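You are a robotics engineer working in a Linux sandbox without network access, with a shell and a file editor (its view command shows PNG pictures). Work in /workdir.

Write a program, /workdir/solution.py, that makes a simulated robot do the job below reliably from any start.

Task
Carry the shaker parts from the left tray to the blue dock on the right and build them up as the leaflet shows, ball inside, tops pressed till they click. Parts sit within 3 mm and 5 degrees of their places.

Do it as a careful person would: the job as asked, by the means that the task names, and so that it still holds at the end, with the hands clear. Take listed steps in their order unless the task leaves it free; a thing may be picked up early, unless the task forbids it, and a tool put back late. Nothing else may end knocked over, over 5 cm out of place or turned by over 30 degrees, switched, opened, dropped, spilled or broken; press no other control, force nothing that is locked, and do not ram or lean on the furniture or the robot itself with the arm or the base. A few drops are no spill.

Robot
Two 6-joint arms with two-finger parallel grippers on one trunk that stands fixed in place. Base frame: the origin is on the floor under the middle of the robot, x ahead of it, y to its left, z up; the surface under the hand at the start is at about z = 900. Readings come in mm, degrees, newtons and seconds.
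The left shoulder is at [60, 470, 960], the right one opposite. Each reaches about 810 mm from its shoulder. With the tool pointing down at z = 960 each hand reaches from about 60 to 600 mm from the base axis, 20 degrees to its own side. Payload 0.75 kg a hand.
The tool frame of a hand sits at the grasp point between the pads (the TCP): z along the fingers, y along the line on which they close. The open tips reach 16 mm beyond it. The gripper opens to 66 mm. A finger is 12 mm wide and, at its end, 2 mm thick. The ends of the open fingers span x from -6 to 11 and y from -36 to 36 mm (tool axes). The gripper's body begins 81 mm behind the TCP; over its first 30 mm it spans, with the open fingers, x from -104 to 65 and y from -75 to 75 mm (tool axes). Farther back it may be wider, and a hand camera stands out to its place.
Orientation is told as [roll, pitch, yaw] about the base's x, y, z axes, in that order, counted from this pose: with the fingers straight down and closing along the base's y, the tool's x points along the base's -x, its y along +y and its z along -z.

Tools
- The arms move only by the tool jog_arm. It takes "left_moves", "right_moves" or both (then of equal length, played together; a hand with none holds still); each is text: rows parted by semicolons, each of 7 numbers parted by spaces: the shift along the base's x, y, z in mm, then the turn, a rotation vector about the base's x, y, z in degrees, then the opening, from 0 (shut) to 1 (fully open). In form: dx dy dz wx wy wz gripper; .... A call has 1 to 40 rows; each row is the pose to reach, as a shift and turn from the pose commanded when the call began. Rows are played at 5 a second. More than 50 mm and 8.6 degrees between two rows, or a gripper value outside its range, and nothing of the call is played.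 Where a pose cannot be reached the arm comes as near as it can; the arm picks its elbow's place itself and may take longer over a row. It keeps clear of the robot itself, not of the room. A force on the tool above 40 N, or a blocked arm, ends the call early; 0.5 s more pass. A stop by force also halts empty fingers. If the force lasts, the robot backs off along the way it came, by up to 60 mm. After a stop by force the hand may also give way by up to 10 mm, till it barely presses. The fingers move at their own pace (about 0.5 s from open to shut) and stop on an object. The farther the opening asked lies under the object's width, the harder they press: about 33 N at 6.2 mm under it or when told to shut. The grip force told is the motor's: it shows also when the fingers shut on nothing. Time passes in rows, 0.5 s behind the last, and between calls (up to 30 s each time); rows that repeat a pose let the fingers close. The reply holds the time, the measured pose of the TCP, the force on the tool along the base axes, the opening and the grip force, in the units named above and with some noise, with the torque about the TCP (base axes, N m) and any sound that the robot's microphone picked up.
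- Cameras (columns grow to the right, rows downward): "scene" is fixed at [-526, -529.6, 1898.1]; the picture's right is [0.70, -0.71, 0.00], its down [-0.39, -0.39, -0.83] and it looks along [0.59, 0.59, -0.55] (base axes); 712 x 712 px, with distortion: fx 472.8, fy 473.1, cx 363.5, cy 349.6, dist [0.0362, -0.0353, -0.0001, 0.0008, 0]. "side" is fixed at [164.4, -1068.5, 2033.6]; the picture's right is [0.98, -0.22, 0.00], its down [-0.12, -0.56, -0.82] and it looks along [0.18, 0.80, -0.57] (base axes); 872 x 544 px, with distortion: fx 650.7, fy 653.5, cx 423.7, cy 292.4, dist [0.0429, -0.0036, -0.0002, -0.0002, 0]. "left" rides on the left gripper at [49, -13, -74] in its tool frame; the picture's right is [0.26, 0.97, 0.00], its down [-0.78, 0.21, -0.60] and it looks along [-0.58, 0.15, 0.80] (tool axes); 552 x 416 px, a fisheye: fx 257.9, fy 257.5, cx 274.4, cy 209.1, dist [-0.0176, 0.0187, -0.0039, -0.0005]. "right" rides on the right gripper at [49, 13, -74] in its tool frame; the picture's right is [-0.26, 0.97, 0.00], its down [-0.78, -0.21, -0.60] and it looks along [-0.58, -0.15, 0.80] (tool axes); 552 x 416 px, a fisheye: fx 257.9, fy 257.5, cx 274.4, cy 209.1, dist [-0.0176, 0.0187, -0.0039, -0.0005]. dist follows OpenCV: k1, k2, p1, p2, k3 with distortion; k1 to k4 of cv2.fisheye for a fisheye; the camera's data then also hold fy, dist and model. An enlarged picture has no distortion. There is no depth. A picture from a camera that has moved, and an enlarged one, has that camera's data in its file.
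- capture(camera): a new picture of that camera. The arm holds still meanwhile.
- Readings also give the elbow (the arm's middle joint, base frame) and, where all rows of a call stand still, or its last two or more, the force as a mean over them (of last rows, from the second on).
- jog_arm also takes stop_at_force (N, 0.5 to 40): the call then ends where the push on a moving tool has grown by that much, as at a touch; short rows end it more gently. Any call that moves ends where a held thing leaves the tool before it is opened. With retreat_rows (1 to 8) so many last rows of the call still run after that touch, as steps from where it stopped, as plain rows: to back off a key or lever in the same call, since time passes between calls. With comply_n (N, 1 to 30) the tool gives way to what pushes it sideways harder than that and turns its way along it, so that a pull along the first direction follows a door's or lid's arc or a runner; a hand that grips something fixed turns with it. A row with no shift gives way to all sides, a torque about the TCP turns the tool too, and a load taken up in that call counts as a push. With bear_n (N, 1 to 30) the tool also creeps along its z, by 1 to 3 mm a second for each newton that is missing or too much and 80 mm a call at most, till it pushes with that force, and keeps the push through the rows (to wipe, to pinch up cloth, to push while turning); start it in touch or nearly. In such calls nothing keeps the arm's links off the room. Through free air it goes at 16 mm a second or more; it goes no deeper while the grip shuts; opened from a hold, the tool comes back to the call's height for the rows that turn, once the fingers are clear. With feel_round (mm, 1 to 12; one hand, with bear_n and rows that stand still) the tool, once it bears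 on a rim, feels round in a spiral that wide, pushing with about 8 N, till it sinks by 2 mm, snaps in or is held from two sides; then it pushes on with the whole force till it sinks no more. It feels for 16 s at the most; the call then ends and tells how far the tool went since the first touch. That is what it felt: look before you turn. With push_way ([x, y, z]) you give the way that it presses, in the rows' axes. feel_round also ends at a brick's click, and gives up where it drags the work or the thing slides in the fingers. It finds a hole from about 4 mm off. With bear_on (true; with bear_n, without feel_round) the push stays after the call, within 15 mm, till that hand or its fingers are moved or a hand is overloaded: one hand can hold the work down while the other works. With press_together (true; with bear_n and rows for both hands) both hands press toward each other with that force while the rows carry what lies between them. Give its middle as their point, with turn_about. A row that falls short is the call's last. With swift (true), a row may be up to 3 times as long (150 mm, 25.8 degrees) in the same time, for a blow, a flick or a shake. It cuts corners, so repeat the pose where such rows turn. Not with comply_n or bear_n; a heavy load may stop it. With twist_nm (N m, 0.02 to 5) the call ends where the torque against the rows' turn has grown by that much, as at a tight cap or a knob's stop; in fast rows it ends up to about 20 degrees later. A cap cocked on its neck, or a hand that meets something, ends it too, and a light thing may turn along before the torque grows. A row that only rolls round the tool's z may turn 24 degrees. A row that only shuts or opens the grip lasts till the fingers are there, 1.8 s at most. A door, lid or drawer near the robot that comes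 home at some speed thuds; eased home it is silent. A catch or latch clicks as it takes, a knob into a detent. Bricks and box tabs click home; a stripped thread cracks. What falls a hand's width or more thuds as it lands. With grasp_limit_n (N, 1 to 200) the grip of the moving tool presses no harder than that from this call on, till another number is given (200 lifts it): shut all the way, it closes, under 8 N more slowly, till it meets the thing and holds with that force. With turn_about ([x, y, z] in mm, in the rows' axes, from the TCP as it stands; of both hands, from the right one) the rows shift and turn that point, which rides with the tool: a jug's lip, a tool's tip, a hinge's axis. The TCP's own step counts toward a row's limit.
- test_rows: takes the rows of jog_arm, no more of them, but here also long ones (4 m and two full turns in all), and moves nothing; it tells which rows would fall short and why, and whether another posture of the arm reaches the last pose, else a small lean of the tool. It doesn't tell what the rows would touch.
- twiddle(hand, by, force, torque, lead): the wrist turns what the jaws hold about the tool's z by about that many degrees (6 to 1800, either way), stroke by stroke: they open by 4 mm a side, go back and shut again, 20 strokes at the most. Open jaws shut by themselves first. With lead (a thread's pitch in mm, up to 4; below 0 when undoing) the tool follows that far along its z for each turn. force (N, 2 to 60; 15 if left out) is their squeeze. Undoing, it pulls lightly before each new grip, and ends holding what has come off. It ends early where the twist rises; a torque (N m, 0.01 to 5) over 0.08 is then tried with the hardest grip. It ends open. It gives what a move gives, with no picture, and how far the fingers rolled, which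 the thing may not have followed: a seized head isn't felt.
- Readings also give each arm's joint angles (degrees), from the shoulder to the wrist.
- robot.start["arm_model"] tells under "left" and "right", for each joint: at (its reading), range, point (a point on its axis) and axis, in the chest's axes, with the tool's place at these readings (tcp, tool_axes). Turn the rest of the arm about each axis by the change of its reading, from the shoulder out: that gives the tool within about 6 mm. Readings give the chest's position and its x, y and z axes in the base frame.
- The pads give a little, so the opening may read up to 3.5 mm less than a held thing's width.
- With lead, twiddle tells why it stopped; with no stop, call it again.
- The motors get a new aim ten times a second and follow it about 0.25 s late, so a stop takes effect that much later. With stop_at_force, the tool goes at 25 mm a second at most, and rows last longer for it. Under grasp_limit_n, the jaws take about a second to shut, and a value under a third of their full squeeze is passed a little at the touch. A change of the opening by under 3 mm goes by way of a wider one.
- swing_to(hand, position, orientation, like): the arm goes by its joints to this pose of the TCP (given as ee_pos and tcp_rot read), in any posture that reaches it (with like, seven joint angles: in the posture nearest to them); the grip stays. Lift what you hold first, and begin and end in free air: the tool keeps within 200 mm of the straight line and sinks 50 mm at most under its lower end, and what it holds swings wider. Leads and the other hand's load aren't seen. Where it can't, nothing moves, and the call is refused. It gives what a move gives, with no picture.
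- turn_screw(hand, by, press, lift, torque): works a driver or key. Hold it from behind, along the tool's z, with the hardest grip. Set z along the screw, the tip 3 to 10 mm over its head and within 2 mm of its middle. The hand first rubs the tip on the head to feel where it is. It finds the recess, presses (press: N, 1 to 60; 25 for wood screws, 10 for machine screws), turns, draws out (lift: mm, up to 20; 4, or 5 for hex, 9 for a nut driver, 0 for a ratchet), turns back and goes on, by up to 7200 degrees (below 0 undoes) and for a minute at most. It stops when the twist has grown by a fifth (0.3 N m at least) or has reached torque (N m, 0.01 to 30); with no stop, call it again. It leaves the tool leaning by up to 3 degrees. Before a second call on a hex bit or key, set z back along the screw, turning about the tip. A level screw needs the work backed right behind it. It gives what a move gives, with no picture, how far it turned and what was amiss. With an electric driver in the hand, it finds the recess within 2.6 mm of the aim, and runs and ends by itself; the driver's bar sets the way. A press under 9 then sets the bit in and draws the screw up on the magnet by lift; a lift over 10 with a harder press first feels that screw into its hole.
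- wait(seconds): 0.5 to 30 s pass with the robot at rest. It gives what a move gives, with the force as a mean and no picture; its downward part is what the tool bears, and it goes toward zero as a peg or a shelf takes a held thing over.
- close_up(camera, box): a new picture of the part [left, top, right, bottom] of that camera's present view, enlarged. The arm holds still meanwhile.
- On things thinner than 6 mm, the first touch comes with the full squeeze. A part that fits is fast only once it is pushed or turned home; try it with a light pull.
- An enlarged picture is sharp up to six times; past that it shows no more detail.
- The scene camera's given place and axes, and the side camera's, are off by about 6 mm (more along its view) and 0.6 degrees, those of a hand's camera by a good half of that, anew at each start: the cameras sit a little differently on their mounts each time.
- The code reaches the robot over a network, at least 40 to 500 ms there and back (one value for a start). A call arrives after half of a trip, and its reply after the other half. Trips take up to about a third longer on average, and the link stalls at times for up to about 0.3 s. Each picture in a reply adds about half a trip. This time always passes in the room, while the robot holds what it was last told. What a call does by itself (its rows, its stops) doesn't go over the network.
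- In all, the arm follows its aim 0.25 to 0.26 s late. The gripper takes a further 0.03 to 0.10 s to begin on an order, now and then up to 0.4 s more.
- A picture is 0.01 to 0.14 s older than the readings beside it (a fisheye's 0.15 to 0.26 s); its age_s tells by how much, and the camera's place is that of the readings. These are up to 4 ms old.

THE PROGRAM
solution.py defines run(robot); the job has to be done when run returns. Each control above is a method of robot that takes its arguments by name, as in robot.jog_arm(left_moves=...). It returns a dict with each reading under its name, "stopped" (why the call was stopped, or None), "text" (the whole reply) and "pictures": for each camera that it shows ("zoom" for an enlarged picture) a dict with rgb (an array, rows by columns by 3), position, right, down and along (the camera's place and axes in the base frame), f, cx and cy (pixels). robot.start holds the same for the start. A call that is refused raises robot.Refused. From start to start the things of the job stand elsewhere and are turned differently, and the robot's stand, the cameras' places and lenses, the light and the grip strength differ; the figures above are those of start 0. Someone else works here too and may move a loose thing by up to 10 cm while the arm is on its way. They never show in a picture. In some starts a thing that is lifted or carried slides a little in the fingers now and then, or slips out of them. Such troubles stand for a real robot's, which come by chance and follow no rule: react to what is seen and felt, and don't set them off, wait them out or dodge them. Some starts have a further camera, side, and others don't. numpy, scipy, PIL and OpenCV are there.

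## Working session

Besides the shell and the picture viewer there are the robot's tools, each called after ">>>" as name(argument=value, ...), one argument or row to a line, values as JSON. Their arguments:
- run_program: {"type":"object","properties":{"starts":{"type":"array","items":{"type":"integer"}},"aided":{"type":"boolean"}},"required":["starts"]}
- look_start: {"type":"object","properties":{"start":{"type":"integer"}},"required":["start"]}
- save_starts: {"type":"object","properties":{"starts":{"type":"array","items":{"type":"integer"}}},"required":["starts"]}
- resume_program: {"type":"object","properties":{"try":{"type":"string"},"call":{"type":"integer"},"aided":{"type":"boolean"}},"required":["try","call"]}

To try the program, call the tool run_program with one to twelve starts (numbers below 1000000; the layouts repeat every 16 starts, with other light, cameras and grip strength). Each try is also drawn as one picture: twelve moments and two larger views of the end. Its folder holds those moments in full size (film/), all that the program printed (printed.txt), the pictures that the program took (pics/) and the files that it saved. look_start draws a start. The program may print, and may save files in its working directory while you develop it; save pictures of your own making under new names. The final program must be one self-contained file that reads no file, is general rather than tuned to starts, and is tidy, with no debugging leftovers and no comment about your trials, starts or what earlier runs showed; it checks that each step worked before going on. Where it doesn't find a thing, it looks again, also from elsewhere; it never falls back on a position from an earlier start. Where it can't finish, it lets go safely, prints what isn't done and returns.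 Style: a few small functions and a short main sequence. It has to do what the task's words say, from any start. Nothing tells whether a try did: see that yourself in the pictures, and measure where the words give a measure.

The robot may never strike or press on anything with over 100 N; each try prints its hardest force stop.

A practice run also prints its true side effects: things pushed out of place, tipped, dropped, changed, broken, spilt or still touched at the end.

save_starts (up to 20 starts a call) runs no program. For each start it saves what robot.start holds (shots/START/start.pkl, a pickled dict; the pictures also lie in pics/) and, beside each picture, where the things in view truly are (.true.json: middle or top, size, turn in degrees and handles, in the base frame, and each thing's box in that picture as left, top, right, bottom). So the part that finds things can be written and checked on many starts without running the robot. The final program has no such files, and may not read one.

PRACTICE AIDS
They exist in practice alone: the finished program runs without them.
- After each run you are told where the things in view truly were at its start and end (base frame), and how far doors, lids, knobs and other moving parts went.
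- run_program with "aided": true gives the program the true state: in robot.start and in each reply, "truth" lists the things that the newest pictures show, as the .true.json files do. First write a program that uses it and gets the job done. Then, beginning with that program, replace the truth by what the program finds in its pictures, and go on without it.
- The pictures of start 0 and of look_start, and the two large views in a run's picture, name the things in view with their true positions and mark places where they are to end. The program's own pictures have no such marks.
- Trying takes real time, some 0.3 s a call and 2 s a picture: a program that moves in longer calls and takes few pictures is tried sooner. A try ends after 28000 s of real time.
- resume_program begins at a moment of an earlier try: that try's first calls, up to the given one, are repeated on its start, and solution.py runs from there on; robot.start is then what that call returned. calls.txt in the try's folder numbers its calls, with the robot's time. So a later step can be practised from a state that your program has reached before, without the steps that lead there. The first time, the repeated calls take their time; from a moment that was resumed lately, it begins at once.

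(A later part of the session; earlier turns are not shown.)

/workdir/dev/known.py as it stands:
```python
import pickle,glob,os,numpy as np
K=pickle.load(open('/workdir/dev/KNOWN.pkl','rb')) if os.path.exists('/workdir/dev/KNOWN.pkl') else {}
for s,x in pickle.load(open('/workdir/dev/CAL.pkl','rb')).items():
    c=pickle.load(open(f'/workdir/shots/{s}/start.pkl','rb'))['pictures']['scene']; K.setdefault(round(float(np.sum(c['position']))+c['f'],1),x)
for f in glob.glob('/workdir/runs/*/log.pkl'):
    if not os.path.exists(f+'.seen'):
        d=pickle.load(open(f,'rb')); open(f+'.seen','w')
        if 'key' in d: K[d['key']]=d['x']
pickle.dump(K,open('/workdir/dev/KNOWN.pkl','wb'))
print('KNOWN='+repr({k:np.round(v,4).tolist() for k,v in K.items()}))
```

```bash
cd /workdir && ls && wc -l src/*.py && cat src/g_handling.py
```

```text
dev
lay.py
mont.py
pics
runs
shots
solution.py
src
src_018
src_old
start0
v
   94 src/a_geometry.py
  166 src/b_shapes.py
  232 src/c_vision.py
  253 src/d_arm.py
   54 src/e_calibration.py
  257 src/f_scene.py
  145 src/g_handling.py
  192 src/h_job.py
 1393 total
# ---------------------------------------------------------------- handling

PAD = np.array([3.5, 0, 12])    # where the fingers touch what they hold, in the tool's frame
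TIP = np.array([3.5, 0, 16])
GRIP = {TIN: 88, BALL: 16.5, STRAINER: 44.5, CAP: 14, JIGGER: 60}    # height of the pads on a part
LIFT = 36.0
EASY, AWKWARD, HOPELESS = 6, 40, 1e6    # degrees of awkwardness


def girth(part):
    """Width of what the fingers have to pass and hold."""
    return 2 * part.radius_at(np.linspace(GRIP[part], part.height)).max()


def gape(part):
    return min(girth(part) + 14, FULL_OPEN)


def hover(part, pose, tool):
    """How far the tool has to rise for its fingertips to be clear of the part."""
    return apply(pose, part.points)[:, 2].max() - apply(tool, TIP)[0, 2] + 18


def awkwardness(scene, arm, part, poses, holds):
    """What speaks against holding the part in each pose (rows) with each hold (columns)."""
    tools, centre = poses[:, None] @ inv(holds), part.centre(poses[0])
    costs = np.full(tools.shape[:2], np.inf)
    usable = (lean(tools) > 110) & (abs(tools[..., 2, 1]) <= abs(tools[..., 2, 1]).min() + 0.09)
    if not usable.any():
        return costs
    tools = tools[usable]
    ends = np.array([tools, raised(tools, 40)])
    ease = np.minimum(*map(arm.ease, ends))
    room = np.minimum(scene.room(apply(ends, hand_points(gape(part))), centre),
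                      scene.room(apply(ends, HAND), centre) - 10).min(0)
    swing = (bearing(tools[:, :3, 1]) - bearing(centre - arm.shoulder) + 90) % 360 - 180
    costs[usable] = (((180 - lean(tools)) / 20) ** 2 + (swing / 90) ** 2
                     + np.exp((8 - ease) / 4) + np.exp((14 - room) / 3))
    return costs


def drawback(scene, part, poses):
    """What speaks against leaving the part so: it will rock, or has to be turned once more."""
    away = (bearing(poses[:, :3, 2]) - bearing(place(poses) - scene.right.shoulder)) % 360 - 180
    rocking = 4 + (4 * lean(poses) / max(part.tipping, 1)) ** 2
    return np.select([lean(poses) < 1, lean(poses) < 45], [0, rocking], AWKWARD + (away / 30) ** 2)


def plan(scene, arm, part, targets):
    """The least awkwardness of taking the part to one of the target poses, and the grasp for it."""
    holds = inv(raised(attitude(0, np.arange(-180, 180, 5)) @ frame(-PAD), GRIP[part]))
    poses = scene.poses[part] @ SPINS
    first = awkwardness(scene, arm, part, poses, holds)
    handy = first.min(0) <= first.min() + AWKWARD
    later = awkwardness(scene, arm, part, targets, holds[handy]) + drawback(scene, part, targets)[:, None]
    costs = first[:, handy] + later.min(0)
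    pose, hold = np.unravel_index(costs.argmin(), costs.shape)
    return costs.min(), poses[pose] @ inv(holds[handy][hold])


def placing(scene, arm, targets):
    """The handiest of these poses for the load."""
    costs = awkwardness(scene, arm, arm.load, targets, arm.hold[None])[:, 0]
    return targets[np.argmin(costs + drawback(scene, arm.load, targets))]


def holding(arm):
    return arm.load is not None and arm.width > arm.opening + 2


def check_hold(scene, arm):
    """See how the load sits in the fingers now."""
    part, pose = arm.load, arm.pose @ arm.hold
    if not holding(arm):
        raise Trouble(f"the {part.name} is not in the {arm.side} hand")
    doubts = [HELD[:3] + STANDING[3:]] if part is BALL else [HELD, ASKEW]
    pose = measure(scene, arm, part, *((pose, doubt) for doubt in doubts))
    arm.hold = inv(arm.pose) @ pose


def remeasure(scene, arm, part):
    pose = scene.poses[part]
    guesses = [(pose, STANDING)] + (lean(pose) > 3) * [(pose, HELD)]
    scene.poses[part] = measure(scene, arm, part, *guesses)
    return scene.poses[part]


def pick(scene, arm, part, grasp):
    """Come down on the part, looking again on the way, then take and lift it."""
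    scene.poses[part] = scene.poses[part] @ spun(bearing((inv(scene.poses[part]) @ grasp)[:3, 1]) - 90)
    hold, above = inv(grasp) @ scene.poses[part], hover(part, scene.poses[part], grasp)
    make_way(scene, arm)
    travel(scene, arm, raised(grasp, above + 20))
    for height, opening, within in [(above, FULL_OPEN, 2)] + 3 * [(0, gape(part), 1)]:
        grasp = remeasure(scene, arm, part) @ inv(hold)
        if norm(place(grasp - arm.pose)) < 3.5:
            break
        arm.grip(opening)
        arm.move(raised(grasp, height + 3), 8)
        arm.settle(raised(grasp, height), within)
    else:
        raise Trouble(f"the fingers did not get round the {part.name}")
    arm.load, arm.hold = part, inv(arm.pose) @ scene.poses.pop(part)
    arm.grip(girth(part) - 11, 5)
    arm.move(raised(arm.pose, LIFT), 10)
    check_hold(scene, arm)


def release(scene, arm):
    part = arm.load
    arm.relax(arm.pose)
    scene.poses[part], arm.load = arm.pose @ arm.hold, None
    arm.grip(gape(part) if lean(scene.poses[part]) < 5 else FULL_OPEN, 6)
    arm.move(raised(arm.pose, hover(part, scene.poses[part], arm.pose) + 10), 8)
    arm.grip(FULL_OPEN)


def set_down(scene, arm, targets):
    part, target = arm.load, placing(scene, arm, targets)
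    travel(scene, arm, raised(target @ inv(arm.hold), LIFT))
    with suppress(Trouble):
        check_hold(scene, arm)
    goal = target @ inv(arm.hold)
    arm.settle(raised(goal, 8), 3)
    arm.land(goal)
    if gap(arm.pose, goal)[2] > 12:
        raise Trouble(f"the {part.name} did not come down on the counter")
    if lean(target) > 1:
        scene.upset(part)
    release(scene, arm)


def free_spot(scene, part, arms):
    """The poses in which the part can be left at the best free place that these arms reach."""
    holds = inv(raised(attitude(0, np.array([0, 15, 30])) @ frame(-PAD), GRIP[part]))
    spots = np.array([scene.lane(ahead, y) for ahead, y in grid([-45, 0, 45], range(-170, 71, 40))])
    spots = frame(spots[np.minimum(scene.beyond(TRAY, spots), scene.beyond(DOCK, spots)) > part.size + 10])
    wanted = 70 if part is scene.fallen else 40
    own = part.centre(scene.poses[part]) if part in scene.poses else None
    costs = [np.exp((wanted - scene.room(apply(raised(spot, wanted), part.points), own)) / 5)
             + sum(awkwardness(scene, arm, part, spot @ SPINS, holds).min() for arm in arms)
             for spot in spots]
    return spots[np.argmin(costs)] @ part.leavings()
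```

```bash
cd /workdir && cat src/h_job.py && cat dev/build.sh
```

```text
# ---------------------------------------------------------------- the job

TOPS = (STRAINER, CAP)


def drop_off(scene, part):
    """Where the part's foot is when the hand lets go of it. The fingers cannot open down in the tin."""
    base, height = STEPS[part]
    return place(scene.poses[base] @ frame(UP * (TIN.height - 20 if part is BALL else height)))


def shift(scene, part):
    """Put the part down between the arms, as upright as one grasp can get it."""
    middle, spot, pose = scene.lane(0, 10), scene.spot(part), scene.poses[part]
    for target in np.linspace(middle, spot, int(norm(spot - middle) / 250) + 1, endpoint=False):
        scan(scene, target)
    scene.put(part, pose)
    targets = free_spot(scene, part, scene.arms)
    options = [(*plan(scene, arm, part, targets), arm) for arm in scene.arms]
    cost, grasp, arm = min(options, key=lambda option: option[0])
    if cost > HOPELESS:
        raise Trouble(f"neither hand can get at the {part.name}")
    pick(scene, arm, part, grasp)
    set_down(scene, arm, targets)
    if scene.fallen:
        find(scene, part)
    else:
        scene.poses[part] = measure(scene, arm, part, (frame(scene.spot(part)), STANDING))


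def fetch(scene, part):
    """Get the part upright into the right hand, by way of the counter where that takes it."""
    for bearable in [EASY] + 4 * [AWKWARD]:
        cost, grasp = plan(scene, scene.right, part, frame(drop_off(scene, part)) @ SPINS)
        if cost < bearable and lean(scene.poses[part]) < 30:
            return pick(scene, scene.right, part, grasp)
        shift(scene, part)
    raise Trouble(f"the right hand cannot get at the {part.name}")


def bring_over(scene, part):
    """Carry the part to just above its base, which is measured anew. Gives the pose to lower it to."""
    arm, base = scene.right, STEPS[part][0]
    target = placing(scene, arm, frame(drop_off(scene, part)) @ SPINS)
    goal, clear = target @ inv(arm.hold), (scene.poses[base] - target)[2, 3] + base.height + 12
    aside = frame(25 * (part is STRAINER) * np.cross(goal[:3, 1], UP))    # or it would hide the tin
    travel(scene, arm, raised(aside @ goal, clear + 14))
    scene.poses[base] = measure(scene, arm, base, (scene.poses[base], SEATED))
    target = frame(drop_off(scene, part) - place(target)) @ target
    arm.move(raised(target @ inv(arm.hold), clear + 6), 15)
    check_hold(scene, arm)
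    arm.settle(raised(target @ inv(arm.hold), clear), 1.5)
    return target


def put_in_ball(scene):
    arm, target = scene.right, bring_over(scene, BALL)
    goal = target @ inv(arm.hold)
    goal = raised(goal, target[2, 3] + GRIP[BALL] - apply(goal, PAD)[0, 2])
    arm.settle(raised(goal, 7), 2)
    arm.land(goal, beyond=0)
    arm.grip(girth(BALL) + 4, 6)
    arm.grip(girth(BALL) - 11, 2)
    arm.move(raised(arm.pose, 50), 8)
    if holding(arm):
        raise Trouble("the ball stayed in the hand")
    scene.poses[BALL], arm.load = scene.goal(BALL), None


def put_on(scene, part):
    """Put the part onto its base, and press it home if it is a top."""
    arm = scene.right
    for _ in range(4):
        target = bring_over(scene, part)
        arm.land(target @ inv(arm.hold))
        check_hold(scene, arm)
        goal = target @ inv(arm.hold)
        if gap(arm.pose, goal)[2] < 5:
            if part in TOPS:
                arm.press(goal)
            arm.relax(goal)
            return release(scene, arm)
        arm.relax(arm.pose)
    raise Trouble(f"the {part.name} does not go onto the {STEPS[part][0].name}")


def tamp(scene, part):
    """Press a top that lies loose on its base home with the fingertips."""
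    arm, top = scene.right, place(scene.poses[part]) + UP * part.height
    goal = frame(top) @ attitude(bearing(top - arm.shoulder), 0) @ frame(-TIP)
    travel(scene, arm, raised(goal, 30))
    arm.grip(12)
    arm.settle(raised(goal, 8), 1.5)
    arm.land(goal)
    arm.press(goal)
    arm.relax(goal)
    arm.move(raised(goal, 30), 8)


def sits_right(scene, part):
    pose = scene.poses[part]
    return lean(pose) < 4 and norm(place(pose - scene.goal(part))) < (9 if part is BALL else 3)


def seen_at_goal(scene, part):
    """Whether the part shows at or about its place, from one side or another."""
    arm, goal, seen = scene.right, scene.goal(part), False
    guesses = [(goal, STANDING)] if part is BALL else [(goal, SEATED), (raised(goal, 6), ASKEW)]
    for swing in (0, -50, 50):
        approach(scene, arm, part.centre(goal), swing, *((0, 260) if part is BALL else (35, 200)))
        sighting = sight(scene, arm, part, *guesses)
        if sighting.match > LEAST_MATCH[part]:
            scene.poses[part], seen = sighting.pose, True
        if sighting.match < 0.3 or seen and sits_right(scene, part):
            break
    return seen


def install(scene, part):
    """One step of the leaflet. After a mishap, the part may have got to its place by itself."""
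    near = part in scene.poses and norm(place(scene.poses[part] - scene.goal(part))[:2]) < 80
    if not (near and seen_at_goal(scene, part)):
        find(scene, part)
    if not sits_right(scene, part):
        fetch(scene, part)
        scene.right.clicked = False
        if part is BALL:
            put_in_ball(scene)
        else:
            put_on(scene, part)
        if not (seen_at_goal(scene, part) and sits_right(scene, part)):
            scene.upset(part)
            raise Trouble(f"the {part.name} does not sit right")
    if part in TOPS and not scene.right.clicked:
        tamp(scene, part)
        if not scene.right.clicked:
            raise Trouble(f"the {part.name} did not click")
    scene.built.append(part)
    scene.right.clicked = False


def let_go(scene, arm):
    """Put what the hand still holds on the counter, and take the hand away."""
    part = arm.load
    if holding(arm):
        set_down(scene, arm, free_spot(scene, part, [arm]))
    elif part:
        scene.poses[part], arm.load = frame(scene.on_ground(place(arm.pose)[None])[0]), None
    if part:
        scene.upset(part)
    park(scene, arm)


def take_stock(scene):
    """After a mishap: empty the hands, and see whether tray and dock lie where they did."""
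    for arm in scene.arms:
        let_go(scene, arm)
    for arm, plate in [(scene.left, TRAY), (scene.right, DOCK)]:
        known = scene.plates[plate]
        view = look(scene, arm, place(known), plate.radius + 100, 0, 20, 1.3 * plate.radius + 200)
        if (sighting := sight_slab(view, plate, known, 0.1)) and norm(gap(sighting.pose, known)) > 3:
            scene.put_plate(plate, sighting.pose)


def persist(scene, part, mishaps):
    for attempt in range(10):
        try:
            if attempt:
                take_stock(scene)
            return install(scene, part)
        except Lost:
            raise
        except mishaps as trouble:
            print(f"Mishap: {trouble}.")
    raise Lost(f"too many mishaps with the {part.name}")


def run(robot):
    scene, mishaps = Scene(Arm(robot, "left"), Arm(robot, "right")), (Trouble, robot.Refused)
    try:
        calibrate(scene)
        for part in STEPS:
            persist(scene, part, mishaps)
    except mishaps as trouble:
        print(f"Giving up: {trouble}.")
    for arm in scene.arms:
        try:
            let_go(scene, arm)
        except mishaps as trouble:
            print(f"The {arm.side} hand could not be put away: {trouble}.")
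    undone = [part.name for part in STEPS if part not in scene.built]
    print(f"Not done: {', '.join(undone)}." if undone else "The shaker is built.")
cd /workdir
case $1 in
 fast) (cat src/*.py dev/hooks.py; python dev/known.py; [ -n "$2" ] && cat $2) > solution.py;;
 full) cat src/*.py dev/hooks.py $2 > solution.py;;
 final) cat src/*.py > solution.py;;
esac
python -c "import solution"
```

```bash
cd /workdir && cat src/f_scene.py
```

```text
# ---------------------------------------------------------------- the counter and what is on it

# How far off a guessed pose may be.
STANDING = [4, 4, 1, 0.3, 0.3, 0.3]
SEATED = [2, 2, 1, 1, 1, 1]
HELD = [4, 4, 5, 5, 5, 5]
ASKEW = [6, 6, 5, 10, 10, 10]
NEARBY = frame(grid(range(-4, 5, 2), range(-4, 5, 2), [0]))
# How well an outline has to match. Things that can look like a piece of another come last.
LEAST_MATCH = {SHAKER_SEAT: 0.6, JIGGER_SEAT: 0.6, TIN: 0.56, STRAINER: 0.5, JIGGER: 0.6, CUP: 0.44,
               CAP: 0.6, BALL: 0.6}
SIDES = [(0, 30), (45, 25), (-45, 35)]    # swing and slant of the looks at one place


class Scene:
    """Where things were last seen."""

    def __init__(self, left, right):
        self.arms = self.left, self.right = left, right
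        self.plates, self.poses, self.cups, self.built = {}, {}, [], []
        self.fallen = None    # the part that need not be upright any more

    def put_plate(self, plate, pose):
        if plate is DOCK:
            for part in self.built:
                self.poses[part] = pose @ inv(self.plates[DOCK]) @ self.poses[part]
        self.poses.update({seat: pose @ spot for seat, spot in plate.seats.items()})
        self.plates[plate] = pose

    def put(self, shape, pose):
        """Enter a thing in place of whatever was taken to stand there; a cup displaces no part."""
        def apart(other, where):
            return norm((other.centre(where) - shape.centre(pose))[:2]) > 28

        self.cups = [where for where in self.cups if apart(CUP, where)]
        if shape is not CUP:
            self.poses = {other: where for other, where in self.poses.items()
                          if apart(other, where) or other not in self.loose()} | {shape: pose}
        elif all(apart(*thing) for thing in self.poses.items()):
            self.cups.append(pose)

    def upset(self, part):
        self.fallen = None if part is BALL else part

    def loose(self):
        return [shape for shape in LEAST_MATCH if shape not in [*DOCK.seats, *self.built]]

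    def things(self):
        return [*self.poses.items(), *((CUP, pose) for pose in self.cups)]

    def goal(self, part):
        base, height = STEPS[part]
        return self.poses[base] @ frame(UP * height)

    def lane(self, ahead, y):
        """A point on the counter, so far ahead of the line through tray and dock."""
        dock, tray = place(self.plates[DOCK]), place(self.plates[TRAY])
        return np.array([np.interp(y, (dock[1], tray[1]), (dock[0], tray[0])) + ahead, y, COUNTER])

    def beyond(self, plate, points):
        return plate.beyond(apply(inv(self.plates[plate]), points))

    def on_ground(self, points):
        level = (COUNTER + TRAY_FLOOR * (self.beyond(TRAY, points) < 0)
                 + DOCK.height * (self.beyond(DOCK, points) < 0))
        return np.c_[points[:, :2], level]

    def spot(self, part):
        """The point of the ground under the part's middle."""
        return self.on_ground(part.centre(self.poses[part])[None])[0]

    def room(self, points, but_at=None):
        """Least distance of each set of points from all that stands on the counter."""
        z = points[..., 2] - COUNTER
        distances = [shape.distance(apply(inv(pose), points)) for shape, pose in self.things()
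                     if but_at is None or norm((shape.centre(pose) - but_at)[:2]) > 15]
        if self.plates:
            distances += [np.maximum(abs(self.beyond(TRAY, points) + 2) - 2, z - TRAY.height),
                          np.maximum(self.beyond(DOCK, points), z - DOCK.height)]
        return np.min([z + 10, *distances], axis=(0, -1))

    def explains(self, view, shape, guess, fallen):
        """Whether a known thing accounts for what looks like the shape in this pose."""
        axis, rank = apply(guess, np.outer(np.linspace(0, shape.height, 9), UP)), list(LEAST_MATCH).index
        return any(norm(shape.centre(pose - guess)) < 8 if other is shape
                   else other.hides(apply(inv(pose), axis), place(inv(pose) @ view.pose)).mean() > 0.4
                   and (other not in self.loose() or view.likeness(other, NEARBY @ pose).max() > 0.25)
                   for other, pose in self.things() if fallen or rank(other) <= rank(shape))


def travel(scene, arm, goal):
    """Go to the pose, rising over whatever is in the way. A load is carried no higher than need be."""
    path, points = arm.path(goal, 25), hand_points(arm.width)
    route, lifts = arm.pose_at(path), np.zeros(len(path))
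    if arm.load:
        points = np.concatenate([points, apply(arm.hold, arm.load.points)])
        heights = route[:, 2, 3] - route[[0, -1], 2, 3].min()
        route, lifts[[0, -1]] = raised(route, -heights), heights[[0, -1]]
    for lift in range(0, 300, 10):
        lifts = np.maximum(lifts, (lift + 10) * (scene.room(apply(raised(route, lift), points)) < 30))
    steps = np.arange(len(path))
    route = raised(route, (lifts - 25 * np.maximum(abs(steps - steps[:, None]) - 1, 0)).max(1))
    if route[0, 2, 3] > arm.pose[2, 3] + 5:
        arm.move(route[0])
    arm.follow(arm.joints_for(route, path))
    if route[-1, 2, 3] > goal[2, 3] + 5:
        arm.move(goal)


def park(scene, arm):
    home = frame((250, 430 * arm.sign, COUNTER + 300)) @ attitude(-10 * arm.sign, 5)
    if norm(gap(home, arm.pose)) > 40:
        if arm.pose[2, 3] < COUNTER + 170:
            arm.move(raised(arm.pose, COUNTER + 200 - arm.pose[2, 3]))
        travel(scene, arm, home)


def make_way(scene, arm):
    park(scene, scene.left if arm is scene.right else scene.right)


def approach(scene, arm, target, swing, slant, distance):
    """Go to where the camera sees the target about so."""
    changes = grid([0, -15, 15, -30, 30], range(-20, 41, 5), range(-80, 201, 40))
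    poses = arm.viewpoint(target, *(changes + [swing, slant, distance]).T)
    cost = (norm(changes / [20, 10, 60], axis=1) + 10 * np.maximum(-arm.ease(poses), 0)
            + 100 * np.maximum(COUNTER + 170 - poses[:, 2, 3], 0)
            + 100 * np.maximum(35 - scene.room(apply(poses, hand_points(FULL_OPEN))), 0))
    make_way(scene, arm)
    travel(scene, arm, poses[cost.argmin()])
    if arm.opening < FULL_OPEN:
        arm.grip(FULL_OPEN)
    arm.rest()


def look(scene, arm, target, radius, swing=0, slant=30, distance=360):
    approach(scene, arm, target, swing, slant, distance)
    return arm.snap(target, radius)


def sightings(scene, arm, shape, *guesses):
    """Fit the shape in an enlarged picture, from each of the guesses, given as (pose, doubt)."""
    centre = shape.centre(guesses[0][0])
    view = arm.snap(centre, shape.size + 12)
    others = [(other, pose) for other, pose in scene.things()
              if other is not shape and other.distance(apply(inv(pose), centre))[0] > 0]
    if arm.load not in (None, shape):
        others.append((arm.load, arm.pose @ arm.hold))
    return [best_fit(view, shape, pose, doubt, others) for pose, doubt in guesses]


def sight(scene, arm, shape, *guesses):
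    """The best sighting; the first guess stands unless another matches clearly better."""
    first, *others = sightings(scene, arm, shape, *guesses)
    return clearest(others, first.match + 0.06) or first


def measure(scene, arm, shape, *guesses):
    """The pose of a thing that has to be near the guess."""
    arm.rest()
    sighting = sight(scene, arm, shape, *guesses)
    if sighting.match < 0.85 * LEAST_MATCH[shape]:
        raise Trouble(f"the {shape.name} does not show where it was expected")
    return sighting.pose


def notice(scene, arm, view, shape, spots, fallen=False):
    """Take a closer look at whatever resembles the shape in the view."""
    for guess in view.search(shape, spots, shape.rests() if fallen else SPINS[:1]):
        guesses = [(guess, STANDING)] + fallen * [(guess, ASKEW), (guess @ shape.stance(180), ASKEW)]
        glance = clearest(fit(view, shape, *each, (4, 2.5, 1.5)) for each in guesses)
        if glance.match > LEAST_MATCH[shape] - 0.1 and not scene.explains(view, shape, guess, fallen):
            sighting = sight(scene, arm, shape, *guesses)
            if shape is CAP and scene.fallen is CAP:
                orient_cap(sighting)
            if sighting.match > LEAST_MATCH[shape] + 0.08 * fallen:
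                scene.put(shape, sighting.pose)
        if shape in scene.poses and norm(shape.centre(scene.poses[shape] - guess)) < shape.size:
            return


def scan(scene, target, side=SIDES[0]):
    """Look at the counter round the target and take note of what is there."""
    arm = scene.left if target[1] > 0 else scene.right
    view = look(scene, arm, target + 20 * UP, 170, *side)
    steps = np.arange(-170, 171, 2.5)
    spots = scene.on_ground(target + grid(steps, steps, [0]))
    for shape in scene.loose():
        notice(scene, arm, view, shape, spots)
    if scene.fallen and scene.fallen not in scene.poses:
        notice(scene, arm, view, scene.fallen, spots, fallen=True)


def scan_for(scene, part, target, side):
    """Whether a fresh look at the target shows the part."""
    scene.poses.pop(part, None)
    scan(scene, target, side)
    return part in scene.poses


def confirmed(scene, part, first_side):
    """Whether another look shows the part in the same pose."""
    pose, spot = scene.poses[part], scene.spot(part)
    for side in sorted(SIDES, key=lambda side: side == first_side):
        if scan_for(scene, part, spot, side):
            if norm(place(scene.poses[part] - pose)) < 8:
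                return True
            pose, spot = scene.poses[part], scene.spot(part)
    return False


def find(scene, part):
    """Look for the part where it was last seen, then all over the counter, till two looks agree."""
    tray, dock = place(scene.plates[TRAY]), place(scene.plates[DOCK])
    centre = scene.spot(part) if part in scene.poses else tray
    nearby = [(centre, side) for side in SIDES if part in scene.poses]
    tiles = sorted((scene.lane(ahead, y) for ahead in (-50, 110)
                    for y in np.arange(tray[1] + 240, dock[1] - 200, -160)),
                   key=lambda tile: norm(tile - centre))
    for sweep in SIDES:
        for target, side in nearby + [(tile, sweep) for tile in tiles]:
            if scan_for(scene, part, target, side) and confirmed(scene, part, side):
                return
        scene.upset(part)
    raise Lost(f"the {part.name} is nowhere to be seen")


def find_plate(scene, arm, plate):
    for y, swing in [(300, 0), (150, 20), (450, -20)]:
        view = look(scene, arm, np.array([400, y * arm.sign, COUNTER]), 450, swing, 25, 420)
        if (pose := spot_slab(view, plate)) is not None:
            return pose
    raise Trouble(f"the {arm.side} hand sees no {plate.name}")


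def calibrate(scene):
    """Each arm looks at its own plate from all round, then at the other one's."""
    left, right = scene.left, scene.right
    calibration = Calibration([left, right])
    around = [(0, 5), (110, 5), (55, 35), (0, 25), (-110, 5), (-55, 35), (0, 40), (0, -5)]
    for arm, plate in [(right, DOCK), (left, TRAY), (left, DOCK), (right, TRAY)]:
        own = plate not in calibration.plates
        pose = find_plate(scene, arm, plate) if own else calibration.plates[plate]
        angles = around if own else [(0, 55), (-25 * arm.sign, 55), (15 * arm.sign, 45)]
        distance = 1.3 * plate.radius + 140 if own else 520
        for swing, slant in angles:
            view = look(scene, arm, place(pose), plate.radius + 45, swing, slant, distance)
            if not calibration.count(arm, FINGERTIPS):
                calibration.add_fingertips(arm, arm.snap(place(arm.pose), 55, with_fingers=True))
            calibration.add_plate(arm, view, plate)
            pose = calibration.plates.get(plate, pose)
        if calibration.count(arm, plate) < 0.6 * len(angles):
            raise Trouble(f"the {arm.side} arm could not be calibrated")
    for plate, pose in calibration.plates.items():
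        scene.put_plate(plate, pose)
```

```bash
cd /workdir && cat src/a_geometry.py src/b_shapes.py src/e_calibration.py
```

```text
"""Build the cocktail shaker in its dock.

Both arms first calibrate themselves on the tray and the dock with their hand cameras. Each part is
then found by its outline, set down between the arms by the left hand, and built in by the right.
Lengths are in mm, angles in degrees, poses are 4 x 4 matrices in the base frame.
"""
from contextlib import suppress
from dataclasses import dataclass
from functools import cached_property

import cv2
import numpy as np
from numpy.linalg import inv, norm
from scipy.optimize import least_squares
from scipy.spatial.transform import Rotation

COUNTER = 900.0
FULL_OPEN = 66.0
UP = np.array([0.0, 0.0, 1.0])


class Trouble(Exception):
    """A step did not work."""


class Lost(Trouble):
    """Trying again would not help."""


# ---------------------------------------------------------------- poses

def frame(shift=(0, 0, 0), turn=(0, 0, 0)):
    """The pose (or poses) with this shift and this rotation vector."""
    shift, turn = np.broadcast_arrays(np.asarray(shift, float), np.radians(turn))
    pose = np.tile(np.eye(4), shift.shape[:-1] + (1, 1))
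    pose[..., :3, :3] = Rotation.from_rotvec(turn.copy()).as_matrix()
    pose[..., :3, 3] = shift
    return pose


def gap(pose, origin):
    """Shift and rotation vector, along the base axes, that lead from origin to pose."""
    turn = Rotation.from_matrix(pose[..., :3, :3] @ np.swapaxes(origin[..., :3, :3], -1, -2))
    return np.concatenate([place(pose) - place(origin), turn.as_rotvec(degrees=True)], -1)


def moved(pose, step):
    """The pose after a shift and a turn about its own origin, both along the base axes."""
    step = np.asarray(step, float)
    return frame(place(pose) + step[..., :3], step[..., 3:]) @ frame(-place(pose)) @ pose


def between(start, end, count):
    return moved(start, np.outer(np.linspace(0, 1, count), gap(end, start)))


def place(pose):
    return pose[..., :3, 3]


def raised(pose, height):
    return frame(np.multiply.outer(height, UP)) @ pose


def spun(angle):
    return frame(turn=np.multiply.outer(angle, UP))


def apply(pose, points):
    return points @ np.swapaxes(pose[..., :3, :3], -1, -2) + pose[..., None, :3, 3]


def unit(vectors):
    return vectors / (norm(vectors, axis=-1, keepdims=True) + 1e-12)


def bearing(vector):
    return np.degrees(np.arctan2(vector[..., 1], vector[..., 0]))


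def lean(pose):
    """Angle between the pose's z axis and the vertical."""
    return np.degrees(np.arccos(np.clip(pose[..., 2, 2], -1, 1)))


def attitude(heading, tilt):
    """A tool that points down, leaning toward the heading by tilt, its jaws closing level."""
    return spun(heading) @ frame(turn=np.multiply.outer(180 - np.asarray(tilt), [0, 1, 0]))


def grid(*axes):
    return np.stack(np.meshgrid(*axes, indexing="ij"), -1).reshape(-1, len(axes)).astype(float)


# ---------------------------------------------------------------- shapes

SPINS = spun(range(0, 360, 10))


def circle(radius, height, count):
    """Points and tangents of a level circle."""
    angle = np.arange(count) * 2 * np.pi / count
    out = np.c_[np.cos(angle), np.sin(angle), 0 * angle]
    return radius * out + height * UP, np.cross(UP, out)


def segment(start, end, count):
    """Points and tangents of a straight edge, short of its corners."""
    points = start + np.outer(np.linspace(0.08, 0.92, count), end - start)
    return points, np.tile(unit(end - start), (count, 1))


def joined(curves):
    return [np.concatenate(column) for column in zip(*curves)]


class Lathe:
    """A round body: its profile as (radius, height) from the foot up, and its sharp rings."""

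    def __init__(self, name, profile, rings=()):
        self.name = name
        self.radii, self.heights = np.array(profile, float).T
        self.radius, self.height = self.radii.max(), self.heights[-1]
        self.rings = [circle(r, z, 48) for r, z in rings]
        self.middle, self.size = frame(UP * self.height / 2), np.hypot(self.radius, self.height / 2)
        self.points = joined(circle(r, z, 12) for r, z in profile)[0]
        self.lying = min(range(60, 130), key=lambda angle: self.centre(self.stance(angle))[2])
        self.tipping = np.degrees(np.arctan2(self.radii[0], self.height / 2))

    def centre(self, pose):
        return place(pose @ self.middle)

    def stance(self, angle):
        """The pose in which the body leans by that angle on the ground, its middle over the origin."""
        pose = frame(turn=(0, angle, 0)) @ inv(self.middle)
        return raised(pose, -apply(pose, self.points)[:, 2].min())

    def rests(self):
        """The ways in which it can come to rest after a fall."""
        return np.array([self.stance(0), self.stance(180), *spun(range(0, 360, 8)) @ self.stance(self.lying)])

    def leavings(self):
        """The ways in which a hand can leave it: standing, about to right itself, or lying."""
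        angles = [self.lying, -self.lying, *np.linspace(-0.5, 0.5, 5) * self.tipping]
        return np.concatenate([SPINS @ self.stance(angle) for angle in angles])

    def radius_at(self, z):
        return np.interp(z, self.heights, self.radii)

    def distance(self, points):
        z = points[..., 2]
        beside = norm(points[..., :2], axis=-1) - self.radius_at(z)
        return np.maximum(beside, abs(z - self.height / 2) - self.height / 2)

    def hides(self, points, eye, margin=-0.3):
        """Which of the points the body hides from the eye."""
        ways = unit(eye - points)
        nearest = ((place(self.middle) - points) * ways).sum(1, keepdims=True)
        steps = np.maximum(nearest + np.linspace(-self.size, self.size, 40), 5)
        return (self.distance(points[:, None] + steps[..., None] * ways[:, None]) < margin).any(1)

    def flanks(self, eye):
        """The lines along which the eye's rays graze the body."""
        z = np.linspace(0.02, 0.98, 25) * self.height
        r, slope = self.radius_at(z), (self.radius_at(z + 0.1) - self.radius_at(z - 0.1)) / 0.2
        cosine = (r + slope * (eye[2] - z)) / (norm(eye[:2]) + 1e-6)
        z, r, slope, cosine = (column[abs(cosine) < 1] for column in (z, r, slope, cosine))
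        for side in (-1, 1):
            angle = np.arctan2(eye[1], eye[0]) + side * np.arccos(cosine)
            out = np.c_[np.cos(angle), np.sin(angle), 0 * angle]
            yield r[:, None] * out + z[:, None] * UP, unit(slope[:, None] * out + UP)

    def outline(self, eye):
        """Points and tangents of the edges that show from the eye, all in the body's frame."""
        points, tangents = joined([*self.rings, *self.flanks(eye)])
        shown = ~self.hides(points, eye)
        return points[shown], tangents[shown]


class Ball(Lathe):
    def __init__(self, radius):
        angle = np.linspace(0, np.pi, 13)
        super().__init__("ball", radius * np.c_[np.sin(angle), 1 - np.cos(angle)])

    def rests(self):
        return SPINS[:1]

    def leavings(self):
        return SPINS

    def outline(self, eye):
        centre = UP * self.radius
        depth = self.radius ** 2 / norm(eye - centre)
        points, tangents = circle(np.sqrt(self.radius ** 2 - depth ** 2), depth, 72)
        facing = aimed(centre, eye)
        return apply(facing, points), tangents @ facing[:3, :3].T


class Slab:
    """A dark rectangular plate with rounded edges, and the seats that stand on it."""

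    def __init__(self, name, size, rounding, seats=()):
        self.name, self.rounding = name, rounding
        self.half, self.height = np.array(size[:2]) / 2, size[2]
        self.radius = norm(self.half)
        self.seats = {seat: frame((0, y, self.height)) for seat, y in seats}
        self.rings = [(apply(pose, points), tangents)
                      for seat, pose in self.seats.items() for points, tangents in seat.rings]

    def beyond(self, points):
        """How far outside the plate's border the points lie."""
        return (abs(points[..., :2]) - self.half).max(-1)

    def far_sides(self, eye):
        for out in np.array([[1, 0, 0], [0, 1, 0], [-1, 0, 0], [0, -1, 0]]):
            reach, along = abs(out[:2]) @ self.half, np.cross(UP, out) * [*self.half, 0]
            if eye @ out < reach:
                core = (reach - self.rounding) * out + (self.height - self.rounding) * UP
                edge = core + self.rounding * unit(np.cross(along, eye - core))
                yield segment(edge - along, edge + along, 40)

    def outline(self, eye):
        return joined([*self.far_sides(eye), *self.rings])


class Fingertips:
    """The edges of the open fingers, as the hand's own camera sees them."""

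    EDGES = np.array([[(-1.1, 0.25, 16), (-15.25, 4.05, -24)], [(-1.1, 0.25, 16), (8.4, 0.25, 16)],
                      [(8.4, 2.35, 16), (14.6, 14.75, -14)]]) + [0, FULL_OPEN / 2, 0]

    def outline(self, _):
        return joined(segment(*edge * [1, side, 1], 16) for edge in self.EDGES for side in (-1, 1))


def aimed(eye, target):
    """A pose at the eye whose z axis points at the target."""
    way = unit(target - eye)
    return frame(eye) @ attitude(bearing(way), np.degrees(np.arccos(-way[2])))


TIN = Lathe("tin", [(22.5, 0), (28.6, 105.6)], [(21.7, 0.6), (28.1, 105.6)])
BALL = Ball(16)
STRAINER = Lathe("strainer", [(31.5, 0), (31.5, 14), (14.3, 37.3), (14, 49.5), (13.2, 51.5)],
                 [(31.5, 0), (31.5, 14), (14.4, 37.3), (13.2, 51.5)])
CAP = Lathe("cap", [(17, 0), (17, 20.7), (15.4, 23.1)], [(14.3, 0), (16.9, 0), (15.4, 23.1)])
JIGGER = Lathe("jigger", [(20, 0), (20, 4), (9.5, 38), (9.5, 42.5), (16, 62.7), (16, 71.3)],
               [(19.9, 0), (16, 71.3), (13.5, 71.3)])
CUP = Lathe("cup", [(24, 0), (33, 88)], [(24, 0), (33, 88)])
SHAKER_SEAT = Lathe("shaker seat", [(32, 0), (32, 24)], [(27, 24), (32, 24)])
JIGGER_SEAT = Lathe("jigger seat", [(26, 0), (26, 9)], [(22.25, 9), (26, 9)])
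DOCK = Slab("dock", (100, 170, 16), 2.0, [(SHAKER_SEAT, 32), (JIGGER_SEAT, -45)])
TRAY = Slab("tray", (190, 270, 12), 1.0)
TRAY_FLOOR = 4.0
FINGERTIPS = Fingertips()
# The leaflet's steps: each part, what it goes onto, and how far above the foot of that.
STEPS = {TIN: (SHAKER_SEAT, 0), BALL: (TIN, 4), STRAINER: (TIN, 97.5), CAP: (STRAINER, 37.5),
         JIGGER: (JIGGER_SEAT, 0)}


# ---------------------------------------------------------------- calibration

ARM_DOUBT = np.repeat([1.5, 0.8, 0.8, 3, 2.5, 2, 3, 0.4, 6, 0.4], [1] * 6 + [3] * 4)
VIEW_DOUBT = np.repeat([0.2, 0.05], 3)


class Calibration:
    """Finds both arms' errors, and where the plates lie, from sightings of plates and fingertips."""

    def __init__(self, arms):
        self.shots = {arm: [] for arm in arms}
        self.plates = {}

    def count(self, arm, mark):
        return sum(shot[0] is mark for shot in self.shots[arm])

    def note(self, arm, view, mark, sighting):
        weight = np.linalg.cholesky(inv(inv(sighting.certainty) + np.diag(VIEW_DOUBT ** 2))).T
        self.shots[arm].append((mark, arm.joints, view.camera, sighting.pose, weight))
        start = [arm.errors for arm in self.shots]
        start += [(*pose[:2, 3], bearing(pose[:3, 0])) for pose in self.plates.values()]
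        self.assume(least_squares(self.misfit, np.concatenate(start), loss="soft_l1", f_scale=2).x)

    def assume(self, values):
        errors, spots = np.split(values, [len(self.shots) * len(ARM_DOUBT)])
        for arm, own in zip(self.shots, errors.reshape(-1, len(ARM_DOUBT))):
            arm.set_errors(own)
        for plate, (x, y, yaw) in zip(self.plates, spots.reshape(-1, 3)):
            self.plates[plate] = frame((x, y, COUNTER), yaw * UP)

    def misfit(self, values):
        self.assume(values)
        misses = [arm.errors / ARM_DOUBT for arm in self.shots]
        for arm in filter(self.shots.get, self.shots):
            marks, joints, cameras, seen, weights = map(np.array, zip(*self.shots[arm]))
            tools = arm.pose_at(joints)
            poses = np.array([self.plates.get(mark, tool) for mark, tool in zip(marks, tools)])
            miss = gap(cameras @ inv(tools @ arm.mount) @ poses, seen)
            misses.append((weights @ miss[..., None]).ravel())
        return np.concatenate(misses)

    def add_plate(self, arm, view, plate):
        tilt = 2 if len(self.shots[arm]) > 3 else 6
        if sighting := sight_slab(view, plate, self.plates.get(plate), tilt):
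            self.plates.setdefault(plate, sighting.pose)
            self.note(arm, view, plate, sighting)

    def add_fingertips(self, arm, view):
        rough = fit(view, FINGERTIPS, arm.pose, [4, 4, 4, 1, 1, 1], (8, 6, 4, 2)).pose
        sighting = fit(view, FINGERTIPS, rough, [9, 9, 9, 3, 3, 3], (2.5, 1.5, 1, 0.6))
        if sighting.match > 0.9:
            self.note(arm, view, FINGERTIPS, sighting)
```

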